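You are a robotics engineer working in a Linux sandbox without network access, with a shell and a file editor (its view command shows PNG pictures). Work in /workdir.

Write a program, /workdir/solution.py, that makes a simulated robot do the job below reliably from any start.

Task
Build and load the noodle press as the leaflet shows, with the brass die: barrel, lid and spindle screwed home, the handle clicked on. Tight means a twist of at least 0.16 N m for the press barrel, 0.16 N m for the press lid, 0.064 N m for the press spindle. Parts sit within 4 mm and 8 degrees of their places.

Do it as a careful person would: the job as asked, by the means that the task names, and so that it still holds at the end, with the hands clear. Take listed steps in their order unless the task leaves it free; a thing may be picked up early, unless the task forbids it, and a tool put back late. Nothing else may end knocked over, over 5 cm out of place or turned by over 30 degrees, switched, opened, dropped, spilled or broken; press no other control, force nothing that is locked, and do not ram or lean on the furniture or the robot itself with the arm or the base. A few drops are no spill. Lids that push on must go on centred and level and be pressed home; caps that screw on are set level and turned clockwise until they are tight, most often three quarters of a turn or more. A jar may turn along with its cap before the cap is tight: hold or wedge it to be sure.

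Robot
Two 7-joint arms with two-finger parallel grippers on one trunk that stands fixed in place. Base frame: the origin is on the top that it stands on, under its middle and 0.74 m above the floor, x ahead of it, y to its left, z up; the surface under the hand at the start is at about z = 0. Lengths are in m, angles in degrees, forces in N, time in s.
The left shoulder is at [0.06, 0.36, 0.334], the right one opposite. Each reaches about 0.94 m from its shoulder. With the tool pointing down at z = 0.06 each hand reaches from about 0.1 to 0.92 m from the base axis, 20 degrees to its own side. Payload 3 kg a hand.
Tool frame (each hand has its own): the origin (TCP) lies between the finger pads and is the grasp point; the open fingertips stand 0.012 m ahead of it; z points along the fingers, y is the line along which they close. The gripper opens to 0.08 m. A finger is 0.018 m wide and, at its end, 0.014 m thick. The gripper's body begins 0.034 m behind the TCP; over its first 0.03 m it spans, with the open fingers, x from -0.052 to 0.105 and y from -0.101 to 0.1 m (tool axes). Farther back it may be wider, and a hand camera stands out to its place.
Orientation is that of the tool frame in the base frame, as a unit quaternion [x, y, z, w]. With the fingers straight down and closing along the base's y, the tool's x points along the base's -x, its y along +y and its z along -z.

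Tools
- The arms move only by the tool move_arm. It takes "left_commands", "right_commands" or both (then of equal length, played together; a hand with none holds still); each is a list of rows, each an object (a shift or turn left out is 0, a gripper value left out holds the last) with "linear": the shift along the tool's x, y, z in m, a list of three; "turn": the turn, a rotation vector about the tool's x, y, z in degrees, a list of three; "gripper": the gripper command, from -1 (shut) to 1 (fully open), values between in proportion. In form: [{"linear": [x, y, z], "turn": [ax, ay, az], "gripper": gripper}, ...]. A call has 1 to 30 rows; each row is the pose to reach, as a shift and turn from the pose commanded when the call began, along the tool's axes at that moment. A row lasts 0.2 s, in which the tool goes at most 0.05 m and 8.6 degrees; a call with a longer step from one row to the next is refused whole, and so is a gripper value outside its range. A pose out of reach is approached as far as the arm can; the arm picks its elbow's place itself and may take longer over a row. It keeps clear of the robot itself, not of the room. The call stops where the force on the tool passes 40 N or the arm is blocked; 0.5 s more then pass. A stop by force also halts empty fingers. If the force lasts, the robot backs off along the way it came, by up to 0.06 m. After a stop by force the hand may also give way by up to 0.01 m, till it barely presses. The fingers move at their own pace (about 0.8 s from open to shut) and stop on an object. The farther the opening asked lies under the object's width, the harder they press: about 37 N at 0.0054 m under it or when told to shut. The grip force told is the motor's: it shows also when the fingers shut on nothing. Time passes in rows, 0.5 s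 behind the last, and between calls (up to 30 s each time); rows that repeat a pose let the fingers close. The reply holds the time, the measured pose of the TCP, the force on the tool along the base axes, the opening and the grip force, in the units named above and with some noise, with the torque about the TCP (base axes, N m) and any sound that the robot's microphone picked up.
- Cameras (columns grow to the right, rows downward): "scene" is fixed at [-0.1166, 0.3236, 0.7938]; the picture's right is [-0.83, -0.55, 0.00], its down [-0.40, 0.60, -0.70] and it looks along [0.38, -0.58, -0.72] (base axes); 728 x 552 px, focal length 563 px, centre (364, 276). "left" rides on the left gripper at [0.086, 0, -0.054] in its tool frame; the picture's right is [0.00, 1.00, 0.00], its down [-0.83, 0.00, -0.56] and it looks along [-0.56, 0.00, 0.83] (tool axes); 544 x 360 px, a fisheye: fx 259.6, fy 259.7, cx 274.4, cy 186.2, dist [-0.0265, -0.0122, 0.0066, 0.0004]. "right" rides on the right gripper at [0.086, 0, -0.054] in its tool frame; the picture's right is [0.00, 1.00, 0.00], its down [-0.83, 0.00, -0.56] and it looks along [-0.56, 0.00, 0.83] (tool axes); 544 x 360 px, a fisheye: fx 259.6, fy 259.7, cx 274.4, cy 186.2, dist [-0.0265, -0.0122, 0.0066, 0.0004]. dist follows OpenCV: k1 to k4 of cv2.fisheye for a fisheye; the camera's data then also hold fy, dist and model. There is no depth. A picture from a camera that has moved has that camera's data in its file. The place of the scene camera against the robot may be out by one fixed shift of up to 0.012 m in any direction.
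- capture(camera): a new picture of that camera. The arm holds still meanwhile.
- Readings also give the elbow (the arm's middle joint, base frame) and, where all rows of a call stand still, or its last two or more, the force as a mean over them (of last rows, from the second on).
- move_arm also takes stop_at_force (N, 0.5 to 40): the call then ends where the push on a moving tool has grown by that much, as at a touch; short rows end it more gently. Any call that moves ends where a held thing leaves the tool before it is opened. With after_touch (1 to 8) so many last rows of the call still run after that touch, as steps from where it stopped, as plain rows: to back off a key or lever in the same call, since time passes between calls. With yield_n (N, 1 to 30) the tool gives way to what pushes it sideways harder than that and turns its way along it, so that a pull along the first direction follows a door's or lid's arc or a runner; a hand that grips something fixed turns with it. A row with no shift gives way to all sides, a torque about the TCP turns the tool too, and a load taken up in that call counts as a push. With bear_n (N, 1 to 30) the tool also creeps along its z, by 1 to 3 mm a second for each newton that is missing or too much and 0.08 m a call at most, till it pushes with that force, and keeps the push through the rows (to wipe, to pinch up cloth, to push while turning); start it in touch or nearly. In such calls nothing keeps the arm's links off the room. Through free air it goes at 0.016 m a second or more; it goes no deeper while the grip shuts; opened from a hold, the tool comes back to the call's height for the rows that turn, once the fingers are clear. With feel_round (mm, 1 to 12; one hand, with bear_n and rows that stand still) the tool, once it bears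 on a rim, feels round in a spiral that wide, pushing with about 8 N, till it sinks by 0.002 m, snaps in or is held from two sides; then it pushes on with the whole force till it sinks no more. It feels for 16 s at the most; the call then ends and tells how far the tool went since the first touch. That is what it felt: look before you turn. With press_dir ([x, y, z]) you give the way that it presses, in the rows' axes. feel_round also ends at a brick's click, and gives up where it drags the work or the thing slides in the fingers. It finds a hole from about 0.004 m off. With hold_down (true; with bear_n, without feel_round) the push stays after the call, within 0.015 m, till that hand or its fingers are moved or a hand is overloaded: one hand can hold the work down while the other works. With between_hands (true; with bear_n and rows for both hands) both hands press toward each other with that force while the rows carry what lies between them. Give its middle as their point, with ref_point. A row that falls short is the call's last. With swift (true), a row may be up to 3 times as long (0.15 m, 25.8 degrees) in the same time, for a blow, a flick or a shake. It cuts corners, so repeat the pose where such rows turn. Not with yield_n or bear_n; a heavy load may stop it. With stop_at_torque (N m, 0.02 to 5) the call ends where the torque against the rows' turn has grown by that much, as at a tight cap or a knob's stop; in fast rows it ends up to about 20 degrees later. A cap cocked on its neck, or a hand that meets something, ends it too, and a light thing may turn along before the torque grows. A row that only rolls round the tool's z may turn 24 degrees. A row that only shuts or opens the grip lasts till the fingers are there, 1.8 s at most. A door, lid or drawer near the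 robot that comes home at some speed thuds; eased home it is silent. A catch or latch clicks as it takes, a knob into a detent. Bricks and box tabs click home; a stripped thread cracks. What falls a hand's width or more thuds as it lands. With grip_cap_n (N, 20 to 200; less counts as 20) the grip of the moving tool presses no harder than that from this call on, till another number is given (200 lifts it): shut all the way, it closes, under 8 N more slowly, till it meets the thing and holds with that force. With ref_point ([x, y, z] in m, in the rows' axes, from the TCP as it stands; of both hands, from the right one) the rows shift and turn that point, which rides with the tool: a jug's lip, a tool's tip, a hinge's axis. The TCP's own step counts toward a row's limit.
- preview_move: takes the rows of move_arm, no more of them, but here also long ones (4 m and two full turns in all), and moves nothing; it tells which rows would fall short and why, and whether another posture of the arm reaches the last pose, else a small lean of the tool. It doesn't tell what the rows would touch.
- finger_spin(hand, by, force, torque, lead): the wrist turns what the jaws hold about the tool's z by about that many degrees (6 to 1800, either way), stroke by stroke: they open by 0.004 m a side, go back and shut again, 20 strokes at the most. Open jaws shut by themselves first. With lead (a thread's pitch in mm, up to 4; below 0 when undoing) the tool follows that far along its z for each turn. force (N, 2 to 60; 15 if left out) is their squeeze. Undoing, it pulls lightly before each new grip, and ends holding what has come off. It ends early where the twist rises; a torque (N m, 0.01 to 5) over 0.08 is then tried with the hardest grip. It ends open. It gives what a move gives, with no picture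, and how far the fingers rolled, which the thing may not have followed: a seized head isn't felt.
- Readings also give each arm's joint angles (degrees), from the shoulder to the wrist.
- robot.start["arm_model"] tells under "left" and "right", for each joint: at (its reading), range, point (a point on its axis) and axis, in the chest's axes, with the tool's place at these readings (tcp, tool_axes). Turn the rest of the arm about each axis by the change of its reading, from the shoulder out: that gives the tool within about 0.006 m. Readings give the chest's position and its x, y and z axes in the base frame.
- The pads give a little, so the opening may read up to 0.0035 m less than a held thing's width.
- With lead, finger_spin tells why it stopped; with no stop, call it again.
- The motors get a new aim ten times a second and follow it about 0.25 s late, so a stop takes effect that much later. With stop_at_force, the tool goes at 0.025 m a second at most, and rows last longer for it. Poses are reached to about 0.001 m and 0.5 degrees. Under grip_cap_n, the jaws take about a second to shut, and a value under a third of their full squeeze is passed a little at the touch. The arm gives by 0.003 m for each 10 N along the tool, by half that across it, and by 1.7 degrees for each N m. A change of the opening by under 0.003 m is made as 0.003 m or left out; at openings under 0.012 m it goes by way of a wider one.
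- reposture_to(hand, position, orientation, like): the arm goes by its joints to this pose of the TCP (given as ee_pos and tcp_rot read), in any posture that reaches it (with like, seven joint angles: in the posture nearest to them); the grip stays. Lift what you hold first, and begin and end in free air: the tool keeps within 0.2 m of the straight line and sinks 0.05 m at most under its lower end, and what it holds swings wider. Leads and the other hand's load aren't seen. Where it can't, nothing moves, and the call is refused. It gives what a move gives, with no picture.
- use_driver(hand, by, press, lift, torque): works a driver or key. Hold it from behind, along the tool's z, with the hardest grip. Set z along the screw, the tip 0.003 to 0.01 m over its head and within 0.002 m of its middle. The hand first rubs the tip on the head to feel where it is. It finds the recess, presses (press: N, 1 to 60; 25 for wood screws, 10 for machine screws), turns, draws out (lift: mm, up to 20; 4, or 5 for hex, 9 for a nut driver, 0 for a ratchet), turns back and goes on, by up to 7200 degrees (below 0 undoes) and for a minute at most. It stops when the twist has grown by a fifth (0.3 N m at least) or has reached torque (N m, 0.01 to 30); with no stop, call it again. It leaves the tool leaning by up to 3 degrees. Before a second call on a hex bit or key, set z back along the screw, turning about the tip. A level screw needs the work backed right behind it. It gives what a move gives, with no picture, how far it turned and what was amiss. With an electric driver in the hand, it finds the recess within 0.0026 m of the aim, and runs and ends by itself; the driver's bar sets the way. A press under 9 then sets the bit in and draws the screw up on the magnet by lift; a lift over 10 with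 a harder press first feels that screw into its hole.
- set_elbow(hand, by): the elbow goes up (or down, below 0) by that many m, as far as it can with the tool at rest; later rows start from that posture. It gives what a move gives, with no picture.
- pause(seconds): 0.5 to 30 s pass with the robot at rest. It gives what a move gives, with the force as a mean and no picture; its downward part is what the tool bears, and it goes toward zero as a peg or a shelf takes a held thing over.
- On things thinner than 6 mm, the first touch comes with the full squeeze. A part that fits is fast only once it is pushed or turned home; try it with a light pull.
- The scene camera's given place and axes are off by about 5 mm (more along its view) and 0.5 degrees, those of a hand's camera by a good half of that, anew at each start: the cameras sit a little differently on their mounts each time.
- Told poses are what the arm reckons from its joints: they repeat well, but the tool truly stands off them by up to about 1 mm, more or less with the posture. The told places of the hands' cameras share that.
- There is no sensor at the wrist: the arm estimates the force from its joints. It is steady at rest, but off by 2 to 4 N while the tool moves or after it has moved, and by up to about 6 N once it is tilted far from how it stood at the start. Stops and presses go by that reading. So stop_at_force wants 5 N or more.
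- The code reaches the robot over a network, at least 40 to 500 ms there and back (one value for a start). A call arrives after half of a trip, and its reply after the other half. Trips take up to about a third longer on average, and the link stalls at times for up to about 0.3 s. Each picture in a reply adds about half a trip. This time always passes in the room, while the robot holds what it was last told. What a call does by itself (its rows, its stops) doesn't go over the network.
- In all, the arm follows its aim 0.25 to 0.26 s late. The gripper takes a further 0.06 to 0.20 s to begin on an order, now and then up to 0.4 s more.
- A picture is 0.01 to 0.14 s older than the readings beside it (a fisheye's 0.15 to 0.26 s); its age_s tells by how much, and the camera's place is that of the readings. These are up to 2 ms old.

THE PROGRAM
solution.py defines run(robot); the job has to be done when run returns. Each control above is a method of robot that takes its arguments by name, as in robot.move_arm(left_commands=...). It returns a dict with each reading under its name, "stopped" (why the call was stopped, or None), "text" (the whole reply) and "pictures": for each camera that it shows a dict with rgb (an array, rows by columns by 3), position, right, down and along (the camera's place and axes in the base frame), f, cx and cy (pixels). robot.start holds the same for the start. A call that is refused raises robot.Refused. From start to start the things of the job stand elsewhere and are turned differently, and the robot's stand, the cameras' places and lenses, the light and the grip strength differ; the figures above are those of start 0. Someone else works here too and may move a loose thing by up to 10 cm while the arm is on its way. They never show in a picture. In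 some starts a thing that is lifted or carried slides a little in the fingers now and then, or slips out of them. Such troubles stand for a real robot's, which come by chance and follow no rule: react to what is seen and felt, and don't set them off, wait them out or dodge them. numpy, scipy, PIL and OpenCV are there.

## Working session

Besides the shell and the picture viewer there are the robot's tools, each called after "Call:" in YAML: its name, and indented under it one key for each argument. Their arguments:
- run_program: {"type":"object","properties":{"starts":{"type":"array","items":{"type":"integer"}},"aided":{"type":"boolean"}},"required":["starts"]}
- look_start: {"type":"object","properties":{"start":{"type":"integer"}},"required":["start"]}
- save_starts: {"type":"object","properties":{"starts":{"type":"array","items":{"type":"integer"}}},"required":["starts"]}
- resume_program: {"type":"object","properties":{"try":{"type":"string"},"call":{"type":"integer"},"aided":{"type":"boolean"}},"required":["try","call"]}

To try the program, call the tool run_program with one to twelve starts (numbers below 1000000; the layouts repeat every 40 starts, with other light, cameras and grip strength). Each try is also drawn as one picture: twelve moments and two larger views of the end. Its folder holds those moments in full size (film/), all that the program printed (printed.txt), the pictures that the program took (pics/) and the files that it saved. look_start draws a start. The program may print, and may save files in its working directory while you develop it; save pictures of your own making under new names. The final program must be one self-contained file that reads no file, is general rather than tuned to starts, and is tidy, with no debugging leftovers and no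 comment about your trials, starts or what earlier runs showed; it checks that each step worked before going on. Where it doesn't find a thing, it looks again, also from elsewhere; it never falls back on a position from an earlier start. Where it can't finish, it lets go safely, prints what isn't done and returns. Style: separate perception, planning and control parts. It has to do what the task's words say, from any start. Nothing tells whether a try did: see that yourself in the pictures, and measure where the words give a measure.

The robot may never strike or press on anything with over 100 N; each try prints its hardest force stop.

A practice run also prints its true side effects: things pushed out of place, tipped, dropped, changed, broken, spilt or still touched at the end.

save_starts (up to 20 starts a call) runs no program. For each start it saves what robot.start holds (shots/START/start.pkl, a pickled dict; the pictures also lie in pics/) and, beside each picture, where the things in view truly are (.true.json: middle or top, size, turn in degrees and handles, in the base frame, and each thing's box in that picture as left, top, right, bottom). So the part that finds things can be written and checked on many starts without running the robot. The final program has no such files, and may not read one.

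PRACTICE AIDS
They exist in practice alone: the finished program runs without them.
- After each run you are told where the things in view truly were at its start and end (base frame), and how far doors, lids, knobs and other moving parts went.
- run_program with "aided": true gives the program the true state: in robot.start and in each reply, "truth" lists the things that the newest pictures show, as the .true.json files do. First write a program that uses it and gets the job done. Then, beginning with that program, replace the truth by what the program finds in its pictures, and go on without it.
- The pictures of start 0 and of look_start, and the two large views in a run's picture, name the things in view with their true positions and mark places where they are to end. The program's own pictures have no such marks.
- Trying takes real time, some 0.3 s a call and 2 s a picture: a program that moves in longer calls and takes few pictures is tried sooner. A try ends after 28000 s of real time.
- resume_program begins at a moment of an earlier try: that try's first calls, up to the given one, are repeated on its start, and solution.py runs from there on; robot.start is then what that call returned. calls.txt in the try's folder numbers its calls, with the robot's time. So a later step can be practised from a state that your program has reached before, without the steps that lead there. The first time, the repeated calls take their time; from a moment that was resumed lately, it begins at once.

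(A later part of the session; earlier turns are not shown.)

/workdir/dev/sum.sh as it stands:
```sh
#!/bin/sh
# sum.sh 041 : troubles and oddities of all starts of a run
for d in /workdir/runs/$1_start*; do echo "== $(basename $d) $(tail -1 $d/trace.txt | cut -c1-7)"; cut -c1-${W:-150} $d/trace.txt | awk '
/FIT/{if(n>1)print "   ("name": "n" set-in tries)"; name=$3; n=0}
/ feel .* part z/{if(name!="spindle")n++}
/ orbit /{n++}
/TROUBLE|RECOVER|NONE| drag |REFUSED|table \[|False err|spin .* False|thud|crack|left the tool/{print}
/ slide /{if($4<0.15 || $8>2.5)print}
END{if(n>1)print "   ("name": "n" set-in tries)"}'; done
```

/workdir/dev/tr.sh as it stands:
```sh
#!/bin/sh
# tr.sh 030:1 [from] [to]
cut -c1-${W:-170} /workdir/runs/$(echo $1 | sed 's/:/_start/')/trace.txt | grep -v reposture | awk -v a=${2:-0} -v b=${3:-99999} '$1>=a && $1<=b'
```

Call:
run_program:
  starts: [2,4,5,6,8,10,11,12]
  aided: true

```text
start 2: the program ran to its end; ended at 774 s after 347 calls; force stops 0; side effects: none; picture: runs/041_start2/film.png
truly, at the start (base frame, m): brass vermicelli die middle [0.143, 0.004, 0.007], turned 14.0 degrees; rice dough roll middle [0.385, 0.087, 0.034], turned 114.0 degrees; press piston middle [0.414, -0.145, 0.012], turned 98.0 degrees; press barrel middle [0.406, -0.041, 0.027], turned -6.0 degrees; press lid middle [0.229, -0.487, 0.019], turned -57.0 degrees; press spindle middle [0.273, -0.292, 0.056], turned -99.0 degrees; press handle middle [0.43, -0.586, 0.012], turned 145.0 degrees; leaflet middle [0.593, -0.138, 0.133], turned -96.0 degrees; dough saucer middle [0.385, 0.087, 0.007], turned 114.0 degrees; spindle block middle [0.273, -0.292, 0.015], turned 81.0 degrees
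truly, at the end (base frame, m): press barrel middle [0.26, -0.16, 0.108], turned 30.0 degrees; press lid middle [0.26, -0.16, 0.162], turned 78.0 degrees; press spindle middle [0.26, -0.16, 0.217], turned -1.0 degrees; press handle middle [0.26, -0.16, 0.264], turned -90.0 degrees
The press is built and loaded.

start 4: the program ran to its end; ended at 811 s after 330 calls; force stops 0; side effects: none; picture: runs/041_start4/film.png
truly, at the start (base frame, m): brass vermicelli die middle [0.483, 0.097, 0.007], turned 103.0 degrees; rice dough roll middle [0.374, 0.306, 0.034], turned 68.0 degrees; press piston middle [0.301, -0.27, 0.012], turned -105.0 degrees; press barrel middle [0.432, -0.093, 0.027], turned 10.0 degrees; press lid middle [0.186, -0.018, 0.019], turned 55.0 degrees; press spindle middle [0.282, -0.142, 0.056], turned -105.0 degrees; press handle middle [0.385, -0.406, 0.012], turned -62.0 degrees; leaflet middle [0.646, -0.098, 0.133], turned -92.0 degrees; dough saucer middle [0.374, 0.306, 0.007], turned 68.0 degrees; spindle block middle [0.282, -0.142, 0.015], turned 75.0 degrees; steel ribbon die middle [0.26, 0.23, 0.007], turned -90.0 degrees
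truly, at the end (base frame, m): press barrel middle [0.31, -0.01, 0.108], turned -45.0 degrees; press lid middle [0.31, -0.01, 0.162], turned 129.0 degrees; press spindle middle [0.31, -0.01, 0.217], turned -45.0 degrees; press handle middle [0.31, -0.01, 0.264], turned -90.0 degrees
Trying again, as the die slipped out of the fingers.
The press is built and loaded.

start 5: the program ran to its end; ended at 808 s after 330 calls; force stops 0; side effects: none; picture: runs/041_start5/film.png
truly, at the start (base frame, m): brass vermicelli die middle [0.248, -0.26, 0.007], turned 35.0 degrees; rice dough roll middle [0.355, 0.221, 0.034], turned 95.0 degrees; press piston middle [0.479, -0.155, 0.012], turned 136.0 degrees; press barrel middle [0.476, 0.122, 0.027], turned -55.0 degrees; press lid middle [0.471, 0.005, 0.019], turned 79.0 degrees; press spindle middle [0.374, -0.265, 0.056], turned -126.0 degrees; press handle middle [0.465, -0.402, 0.012], turned 146.0 degrees; leaflet middle [0.648, -0.16, 0.133], turned -91.0 degrees; spindle block middle [0.374, -0.265, 0.015], turned 54.0 degrees; dough saucer middle [0.355, 0.221, 0.007], turned 95.0 degrees; steel ribbon die middle [0.26, 0.13, 0.007], turned -90.0 degrees
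truly, at the end (base frame, m): press barrel middle [0.31, -0.11, 0.108], turned 26.0 degrees; press lid middle [0.31, -0.11, 0.162], turned 18.0 degrees; press spindle middle [0.31, -0.11, 0.217], turned -60.0 degrees; press handle middle [0.31, -0.11, 0.264], turned -91.0 degrees
Trying again, as the left hand met something on its way down.
The press is built and loaded.

start 6: the program ran to its end; ended at 837 s after 347 calls; force stops 0; side effects: none; picture: runs/041_start6/film.png
truly, at the start (base frame, m): brass vermicelli die middle [0.4, -0.202, 0.007], turned 161.0 degrees; rice dough roll middle [0.364, 0.228, 0.034], turned 86.0 degrees; press piston middle [0.486, -0.2, 0.012], turned -8.0 degrees; press barrel middle [0.458, -0.044, 0.028], turned 22.0 degrees; press lid middle [0.321, -0.398, 0.019], turned -134.0 degrees; press spindle middle [0.404, -0.287, 0.056], turned -97.0 degrees; press handle middle [0.131, -0.142, 0.012], turned -165.0 degrees; leaflet middle [0.63, -0.138, 0.133], turned -90.0 degrees; spindle block middle [0.404, -0.287, 0.015], turned 83.0 degrees
truly, at the end (base frame, m): press barrel middle [0.31, -0.11, 0.108], turned -31.0 degrees; press lid middle [0.31, -0.11, 0.162], turned -137.0 degrees; press spindle middle [0.31, -0.11, 0.217], turned -1.0 degrees; press handle middle [0.31, -0.11, 0.264], turned -90.0 degrees
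Trying again, as the handle slipped out of the fingers.
The press is built and loaded.

start 8: the program ran to its end; ended at 851 s after 322 calls; force stops 0; side effects: none; picture: runs/041_start8/film.png
truly, at the start (base frame, m): brass vermicelli die middle [0.313, -0.268, 0.007], turned -30.0 degrees; rice dough roll middle [0.454, 0.144, 0.034], turned 81.0 degrees; press piston middle [0.453, -0.429, 0.012], turned 105.0 degrees; press barrel middle [0.296, -0.036, 0.03], turned 56.0 degrees; press lid middle [0.222, -0.165, 0.019], turned -20.0 degrees; press spindle middle [0.467, -0.249, 0.056], turned -51.0 degrees; press handle middle [0.199, -0.569, 0.012], turned 32.0 degrees; leaflet middle [0.651, -0.276, 0.133], turned -95.0 degrees; spindle block middle [0.467, -0.249, 0.015], turned 129.0 degrees; dough saucer middle [0.454, 0.144, 0.007], turned 81.0 degrees
truly, at the end (base frame, m): press barrel middle [0.31, -0.16, 0.108], turned 105.0 degrees; press lid middle [0.31, -0.16, 0.162], turned -80.0 degrees; press spindle middle [0.31, -0.16, 0.217], turned 0.0 degrees; press handle middle [0.31, -0.16, 0.264], turned 90.0 degrees
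The press is built and loaded.

start 10: the program ran to its end; ended at 940 s after 375 calls; force stops 1, the hardest at 41 N; side effects: none; picture: runs/041_start10/film.png
truly, at the start (base frame, m): brass vermicelli die middle [0.473, 0.425, 0.007], turned -100.0 degrees; rice dough roll middle [0.355, 0.369, 0.034], turned 88.0 degrees; press piston middle [0.307, -0.204, 0.012], turned -96.0 degrees; press barrel middle [0.184, 0.151, 0.027], turned -120.0 degrees; press lid middle [0.483, 0.071, 0.019], turned 75.0 degrees; press spindle middle [0.425, -0.042, 0.056], turned -115.0 degrees; press handle middle [0.197, -0.206, 0.012], turned -120.0 degrees; dough saucer middle [0.355, 0.369, 0.007], turned 88.0 degrees; leaflet middle [0.652, 0.169, 0.133], turned -84.0 degrees; steel ribbon die middle [0.26, 0.38, 0.007], turned -90.0 degrees; spindle block middle [0.425, -0.042, 0.015], turned 65.0 degrees; gas knob middle [0.475, 0.63, 0.014], turned -135.0 degrees; inner cap middle [0.39, 0.635, 0.007], turned -90.0 degrees
truly, at the end (base frame, m): press lid middle [0.31, 0.14, 0.162], turned 162.0 degrees; press spindle middle [0.31, 0.14, 0.217], turned -106.0 degrees; press handle middle [0.31, 0.14, 0.264], turned -90.0 degrees
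Trying again, as the barrel slipped out of the fingers.
Trying again, as the left arm did not get through: stopped in row 4 (left hand): the force on the tool passed its limit at 41 N (the readings are from after the stop); the commanded pose is now the measured one.
Trying again, as the lid slipped out of the fingers.
The press is built and loaded.

start 11: the program ran to its end; ended at 553 s after 251 calls; force stops 0; side effects: none; picture: runs/041_start11/film.png
truly, at the start (base frame, m): brass vermicelli die middle [0.324, -0.09, 0.007], turned 17.0 degrees; rice dough roll middle [0.294, 0.38, 0.034], turned 98.0 degrees; press piston middle [0.175, 0.058, 0.012], turned -28.0 degrees; press barrel middle [0.36, 0.194, 0.027], turned -33.0 degrees; press lid middle [0.125, -0.077, 0.019], turned 109.0 degrees; press spindle middle [0.426, -0.134, 0.056], turned -92.0 degrees; press handle middle [0.116, -0.2, 0.012], turned -162.0 degrees; leaflet middle [0.606, 0.031, 0.133], turned -86.0 degrees; spindle block middle [0.426, -0.134, 0.015], turned 88.0 degrees; steel ribbon die middle [0.26, 0.28, 0.007], turned -90.0 degrees
truly, at the end (base frame, m): press piston middle [0.31, 0.04, 0.153], turned -119.0 degrees; press barrel middle [0.31, 0.04, 0.108], turned 61.0 degrees; press lid middle [0.032, -0.11, 0.019], turned 115.0 degrees; press spindle middle [0.426, -0.134, 0.056], turned -92.0 degrees; press handle middle [0.116, -0.2, 0.012], turned -162.0 degrees
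Trying again, as the left arm did not get through: the arm fell short.
Trying again, as there is no free way for the left arm.
Trying again, as there is no free way for the left arm.
Trying again, as there is no free way for the left arm.
Trying again, as there is no free way for the left arm.
Trying again, as there is no free way for the left arm.
Trying again, as there is no free way for the left arm.
Trying again, as there is no free way for the left arm.
Trying again, as there is no free way for the left arm.
Stopped, as the lid could not be fitted.
Not fitted: lid, spindle, handle.

start 12: the program ran to its end; ended at 1162 s after 439 calls; force stops 0; side effects: none; picture: runs/041_start12/film.png
truly, at the start (base frame, m): brass vermicelli die middle [0.111, 0.122, 0.007], turned -94.0 degrees; rice dough roll middle [0.278, 0.477, 0.034], turned 82.0 degrees; press piston middle [0.119, -0.113, 0.012], turned -5.0 degrees; press barrel middle [0.382, 0.227, 0.027], turned -20.0 degrees; press lid middle [0.332, -0.003, 0.019], turned -162.0 degrees; press spindle middle [0.228, -0.061, 0.056], turned -55.0 degrees; press handle middle [0.347, -0.157, 0.012], turned -96.0 degrees; leaflet middle [0.551, 0.188, 0.133], turned -90.0 degrees
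truly, at the end (base frame, m): rice dough roll middle [0.211, 0.141, 0.111], turned -38.0 degrees; press barrel middle [0.21, 0.14, 0.108], turned 30.0 degrees; press lid middle [0.21, 0.14, 0.162], turned 77.0 degrees; press spindle middle [0.21, 0.14, 0.217], turned 44.0 degrees; press handle middle [0.21, 0.14, 0.264], turned -90.0 degrees; brass flame ring middle [0.175, 0.89, 0.008], turned -90.0 degrees
Trying again, as there is no free way for the right arm.
Trying again, as there is no free way for the right arm.
The press is built and loaded.
```

```bash
cd /workdir && dev/sum.sh 041
```

```text
== 041_start10  939.9 
 220.0    move_arm stopped in row 5 (left hand): the held thing left the tool; the commanded p  
 223.7 TROUBLE the barrel slipped out of the fingers
 223.7 RECOVER barrel [0.169, 0.127, 0.066]
 347.3   spin left False [310.5, 141.2, 141.0]
 376.9   spin left False [310.5, 141.2, 140.8]
 378.2 TROUBLE the left arm did not get through: stopped in row 4 (left hand): the force on the tool passed its limit at 41 N (the readings are from a
 378.2 RECOVER barrel [0.311, 0.142, 0.144]
 594.0    move_arm stopped in row 5 (right hand): the held thing left the tool; the commanded   
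 597.7 TROUBLE the lid slipped out of the fingers
 597.7 RECOVER lid [0.482, 0.072, 0.06]
== 041_start11  553.0 
 393.9    move_arm stopped in row 1 (right hand): the held thing left the tool; the commanded   
   (piston: 5 set-in tries)
 522.7 TROUBLE the left arm did not get through: the arm fell short
 522.7 RECOVER lid [0.034, -0.11, 0.364]
 525.1 TROUBLE there is no free way for the left arm
 525.1 RECOVER lid [0.034, -0.11, 0.364]
 527.8 TROUBLE there is no free way for the left arm
 527.8 RECOVER lid [0.034, -0.11, 0.364]
 530.0 TROUBLE there is no free way for the left arm
 530.0 RECOVER lid [0.034, -0.11, 0.364]
 532.2 TROUBLE there is no free way for the left arm
 532.2 RECOVER lid [0.034, -0.11, 0.364]
 534.4 TROUBLE there is no free way for the left arm
 534.4 RECOVER lid [0.034, -0.11, 0.364]
 536.7 TROUBLE there is no free way for the left arm
 536.7 RECOVER lid [0.034, -0.11, 0.364]
 538.8 TROUBLE there is no free way for the left arm
 538.8 RECOVER lid [0.034, -0.11, 0.364]
 541.0 TROUBLE there is no free way for the left arm
 541.0 TROUBLE the lid could not be fitted
== 041_start12 1162.0 
 183.1 TROUBLE there is no free way for the right arm
 183.1 RECOVER die [0.42, -0.44, 0.36]
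 196.9  see 19 die 0.00 False err [-111.0, -122.0, 0.0] tilt 0/0
 282.8 TROUBLE there is no free way for the right arm
 282.8 RECOVER die [0.42, -0.44, 0.36]
 296.8  see 31 die 0.00 False err [-111.0, -122.0, 0.0] tilt 0/0
   (die: 3 set-in tries)
   (piston: 5 set-in tries)
== 041_start2  774.2 
   (piston: 6 set-in tries)
   (lid: 3 set-in tries)
   (spindle: 2 set-in tries)
   (handle: 3 set-in tries)
== 041_start4  811.3 
 161.7    move_arm stopped in row 5 (left hand): the held thing left the tool; the commanded p  
 165.4 TROUBLE the die slipped out of the fingers
 165.4 RECOVER die [0.484, 0.097, 0.058]
== 041_start5  808.0 
 207.1 TROUBLE the left hand met something on its way down
 207.1 RECOVER barrel [0.484, 0.109, 0.034]
 381.3    move_arm stopped in row 1 (right hand): the held thing left the tool; the commanded   
   (lid: 4 set-in tries)
== 041_start6  836.5 
 356.1    move_arm stopped in row 1 (right hand): the held thing left the tool; the commanded   
   (lid: 6 set-in tries)
 729.7    move_arm stopped in row 5 (left hand): the held thing left the tool; the commanded p  
 733.5 TROUBLE the handle slipped out of the fingers
 733.5 RECOVER handle [0.133, -0.141, 0.056]
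== 041_start8  851.2 
 367.4    move_arm stopped in row 1 (left hand): the held thing left the tool; the commanded p  
 368.8    move_arm stopped in row 1 (left hand): the held thing left the tool; the commanded p  
   (lid: 2 set-in tries)
```

```bash
cd /workdir && W=190 dev/tr.sh 041:10 195 470; echo; W=190 dev/tr.sh 041:11 410 526
```

```text
 200.8   feel True to 0.0900 at [308.9, 140.0, 92.9]  [-2.5, 1.5, 0.7]
 203.8  on_press 21 0.73/0.99 moved [0.0, 0.0, -1.0] 0.0 deg err [-1.3, 0.3, 1.0] tilt 0/0 gap 0.0558 
 203.8 FIT barrel
 203.8  plan barrel left press lean 30->63 open 0.069 cost 2.5 cpu 0.1
 208.5  see 22 barrel 0.33 True err [-1.4, -0.3, 0.7] tilt 93/93
 218.1  gripped 23 0.24/1.00 moved [0.3, 0.0, 0.2] 0.0 deg err [-1.0, -1.2, 0.7] tilt 93/93 gap 0.0499 
 220.0    move_arm stopped in row 5 (left hand): the held thing left the tool; the commanded p  
 223.7 TROUBLE the barrel slipped out of the fingers
 223.7 RECOVER barrel [0.169, 0.127, 0.066]
 243.8  see 25 barrel 0.33 True err [-0.8, -0.3, 0.7] tilt 93/93
 243.8  plan barrel left press lean 30->63 open 0.069 cost 2.5 cpu 0.1
 251.7  see 26 barrel 0.36 True err [-1.1, -1.2, 0.7] tilt 93/93
 261.9  gripped 27 0.24/1.00 moved [0.2, 0.0, 0.1] 0.0 deg err [-1.2, -0.8, 0.7] tilt 93/93 gap 0.0501 
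 272.1  slide 28 0.56 [-0.0, 0.0, 0.4] 0.1 deg err [-0.6, 0.3, 1.3] tilt 0/1 (before err [-0.5, 0.6, 1.5] tilt 0/1)
 281.0   feel True to 0.1358 at [309.5, 140.2, 144.2] part z 0.0704 [0.1, 0.4, -9.8]
 347.3    finger_spin the arm has no room for the strokes  369.0
 347.3   spin left False [310.5, 141.2, 141.0]
 376.9    finger_spin the arm has no room for the strokes  2.0
 376.9   spin left False [310.5, 141.2, 140.8]
 378.2    move_arm stopped in row 4 (left hand): the force on the tool passed its limit at 41   
 378.2 TROUBLE the left arm did not get through: stopped in row 4 (left hand): the force on the tool passed its limit at 41 N (the readings are from after 
 378.2 RECOVER barrel [0.311, 0.142, 0.144]
 381.1    preview left hand would fall short: row 26, 27, 28, 29, 30 (row 26: joint 2, 7 at its end (1 is at the shoulder); short by 0.005 m and 175.0 degrees; another posture of the arm rea
 396.9  on_press 30 0.55/0.38 moved [1.8, -1.2, -3.1] 1.2 deg err [-1.5, 1.5, 0.1] tilt 1/0 gap 0.0619 
 396.9  on_press 30 0.54/0.39 moved [1.8, -0.8, 14.9] 1.0 deg err [-1.4, 1.5, 1.0] tilt 1/0 gap 0.0619 
 445.3    finger_spin the twist at the wrist rose to the torque asked for  341.0
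 445.3   spin left True [309.8, 140.6, 137.2]
 447.2  on_press 31 0.51/0.33 moved [-0.0, -0.0, -1.4] 0.0 deg err [-1.3, 0.3, 1.4] tilt 0/0 gap 0.0651 
 447.2 FIT dough
 447.2  plan dough right press lean 0->0 open 0.058 cost 2.0 cpu 0.5

 415.9   feel False to 0.1703 at [311.0, 40.4, 170.0] part z 0.1097 [-3.7, 0.1, -0.2]
 419.0  loaded True
 419.0 FIT piston
 419.0  plan piston right press lean 15->15 open 0.062 cost 1.8 cpu 0.3
 426.1  see 30 piston 0.66 True err [0.2, 0.3, 0.0] tilt 0/0
 437.3  gripped 31 0.65/1.00 moved [0.1, -0.0, 0.0] 0.0 deg err [0.4, 0.3, 0.0] tilt 0/0 gap 0.0428 
 446.0  slide 32 0.70 [0.9, 0.0, -0.4] 0.7 deg err [0.7, -1.2, 0.8] tilt 1/0 (before err [0.4, -0.6, 0.2] tilt 0/0)
 452.4   feel True to 0.1700 at [310.8, 40.8, 180.6] part z 0.1520 [-1.3, -1.4, 0.6]
 454.1  slide 33 0.69 [1.0, 0.0, -0.4] 0.8 deg err [1.0, -0.3, 0.4] tilt 0/1 (before err [0.6, 0.3, -0.2] tilt 1/1)
 458.2   feel True to 0.1700 at [312.7, 41.4, 182.5] part z 0.1539 [-2.0, -0.7, 2.0]
 459.9  slide 34 0.69 [1.0, -0.0, -0.4] 0.7 deg err [1.1, -0.1, 0.8] tilt 0/1 (before err [0.7, 0.5, 0.1] tilt 1/1)
 464.6   feel True to 0.1699 at [310.0, 41.0, 180.8] part z 0.1522 [-1.4, 0.0, 2.9]
 466.3  slide 35 0.69 [0.9, 0.0, -0.4] 0.7 deg err [0.7, 0.1, 0.5] tilt 0/1 (before err [0.3, 0.7, -0.1] tilt 1/1)
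 473.9   feel True to 0.1700 at [312.1, 43.2, 182.6] part z 0.1540 [-1.6, -1.1, 2.6]
 475.6  slide 36 0.70 [0.9, 0.0, -0.4] 0.7 deg err [1.0, -1.0, 0.6] tilt 0/1 (before err [0.7, -0.4, 0.0] tilt 1/1)
 481.9   feel False to 0.1700 at [310.2, 39.5, 170.0] part z 0.1414 [-1.6, 0.8, 1.0]
 485.0  on_press 37 0.66/0.94 moved [0.1, -0.0, -0.3] 0.0 deg err [1.1, 0.9, 0.4] tilt 0/0 gap 0.0558 
 485.0 FIT lid
 485.0  plan lid right press lean 15->15 open 0.076 cost 2.5 cpu 0.4
 492.5  see 38 lid 0.65 True err [41.0, 14.6, -0.5] tilt 0/0
 492.5  plan lid right press lean 45->45 open 0.076 cost 4.1 cpu 0.3
 499.5  see 39 lid 0.66 True err [2.1, -0.1, -0.5] tilt 0/0
 499.5  plan lid left press lean 45->45 open 0.076 cost 7.2 cpu 0.3
 514.5    preview left hand would fall short: row 23, 24, 25, 26, 27, 28, 29, 30 (row 23: the arm would meet the other arm; short by 0.012 m and 0.0 degrees; another posture of the arm reach
 522.7 TROUBLE the left arm did not get through: the arm fell short
 522.7 RECOVER lid [0.034, -0.11, 0.364]
 525.1 TROUBLE there is no free way for the left arm
 525.1 RECOVER lid [0.034, -0.11, 0.364]
```

```bash
cd /workdir && W=190 dev/tr.sh 041:12 140 470; echo; W=190 dev/tr.sh 041:5 185 240
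```

```text
 166.0  press [210.9, 140.8, 0.0] [-2.2, 4.4, -1.5] [-1.5, 1.4, -0.9]
 166.0 FIT die
 166.0  plan die right press lean 15->15 open 0.062 cost 5.2 cpu 0.2
 181.1    preview right hand would fall short: row 23, 24, 25, 26, 27, 28, 29, 30 (row 23: the arm would meet the robot's body; short by 0.007 m and 84.0 degrees; another posture of the arm 
 183.1 TROUBLE there is no free way for the right arm
 183.1 RECOVER die [0.42, -0.44, 0.36]
 196.9  see 19 die 0.00 False err [-111.0, -122.0, 0.0] tilt 0/0
 209.8  on_press 21 0.09/0.00 moved [3.6, -1.2, -1.5] 4.3 deg err [98.7, 14.6, 68.5] tilt 4/0 gap 0.0800 
 209.8  on_press 21 0.09/0.00 moved [3.4, -1.0, 4.0] 3.9 deg err [98.6, 15.0, 68.0] tilt 4/0 gap 0.0800 
 265.6  see 29 die 0.73 True err [0.2, 1.8, 0.0] tilt 0/0
 265.6  plan die right press lean 15->15 open 0.062 cost 6.2 cpu 0.3
 280.9    preview right hand would fall short: row 23, 24, 25, 26, 27, 28, 29, 30 (row 23: the arm would meet the robot's body; short by 0.007 m and 84.0 degrees; another posture of the arm 
 282.8 TROUBLE there is no free way for the right arm
 282.8 RECOVER die [0.42, -0.44, 0.36]
 296.8  see 31 die 0.00 False err [-111.0, -122.0, 0.0] tilt 0/0
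 309.6  on_press 33 0.08/0.00 moved [1.7, -3.8, 5.5] 7.9 deg err [102.2, 14.3, 61.4] tilt 8/0 gap 0.0800 
 309.6  on_press 33 0.08/0.00 moved [3.6, -1.1, 3.7] 3.4 deg err [98.5, 14.9, 68.3] tilt 3/0 gap 0.0800 
 366.0  see 41 die 0.72 True err [0.2, 1.6, 0.0] tilt 0/0
 366.0  plan die right press lean 15->15 open 0.062 cost 6.3 cpu 0.3
 390.7  see 42 die 0.75 True err [1.0, 0.6, 0.0] tilt 0/0
 404.4  gripped 43 0.61/1.00 moved [-1.4, 0.0, 0.4] 0.0 deg err [2.4, 1.2, 0.0] tilt 0/0 gap 0.0431 
 414.9  slide 44 0.52 [-0.2, -0.0, 0.2] 0.3 deg err [-1.6, 0.2, 0.2] tilt 0/0 (before err [-1.3, 0.1, 0.3] tilt 0/0)
 422.3   feel True to 0.0810 at [211.5, 140.8, 91.9] part z 0.0719 [0.5, 0.6, -0.1]
 424.3  slide 45 0.47 [0.0, 0.0, 0.1] 1.1 deg err [-1.8, 0.2, 0.4] tilt 1/1 (before err [-1.6, 0.2, 0.5] tilt 0/1)
 429.7   feel True to 0.0810 at [213.4, 140.4, 91.8] part z 0.0718 [2.1, -0.8, -0.3]
 431.7  slide 46 0.51 [-0.1, 0.0, 0.1] 1.1 deg err [-2.1, 0.5, 0.2] tilt 1/1 (before err [-1.8, 0.5, 0.3] tilt 0/1)
 441.4   feel True to 0.0810 at [208.9, 140.5, 87.1] part z 0.0671 [0.7, -1.1, 2.1]
 462.2   feel True to 0.0900 at [210.7, 140.7, 93.1]  [-0.2, 1.1, 2.2]
 465.8  on_press 47 0.64/0.99 moved [-0.0, 0.0, -1.4] 0.0 deg err [0.9, 0.8, 1.4] tilt 0/0 gap 0.0560 
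 465.8 FIT barrel
 465.8  plan barrel left press lean 15->78 open 0.069 cost 1.9 cpu 0.5

 189.8   feel True to 0.0900 at [309.7, -110.6, 98.0]  [0.7, -0.8, 2.4]
 192.9  on_press 21 0.47/0.98 moved [0.0, -0.0, 0.7] 0.0 deg err [-0.8, -3.1, -2.7] tilt 0/10 gap 0.0561 
 192.9 FIT barrel
 192.9  plan barrel left press lean 45->48 open 0.069 cost 3.2 cpu 0.8
 199.1  see 22 barrel 0.34 True err [0.2, -1.9, 0.7] tilt 93/93
 207.1   feel True to 0.0271 at [484.0, 109.2, 33.9]  [-2.0, -1.5, 0.8]
 207.1 TROUBLE the left hand met something on its way down
 207.1 RECOVER barrel [0.484, 0.109, 0.034]
 220.6  see 24 barrel 0.30 True err [-0.6, -1.9, 0.7] tilt 93/93
 220.6  plan barrel left press lean 30->63 open 0.069 cost 2.5 cpu 0.9
 226.8  see 25 barrel 0.30 True err [-0.2, -2.5, 0.7] tilt 93/93
 238.3  gripped 26 0.23/1.00 moved [0.4, -0.0, 0.2] 0.0 deg err [1.0, -0.8, 0.7] tilt 93/93 gap 0.0499 
```

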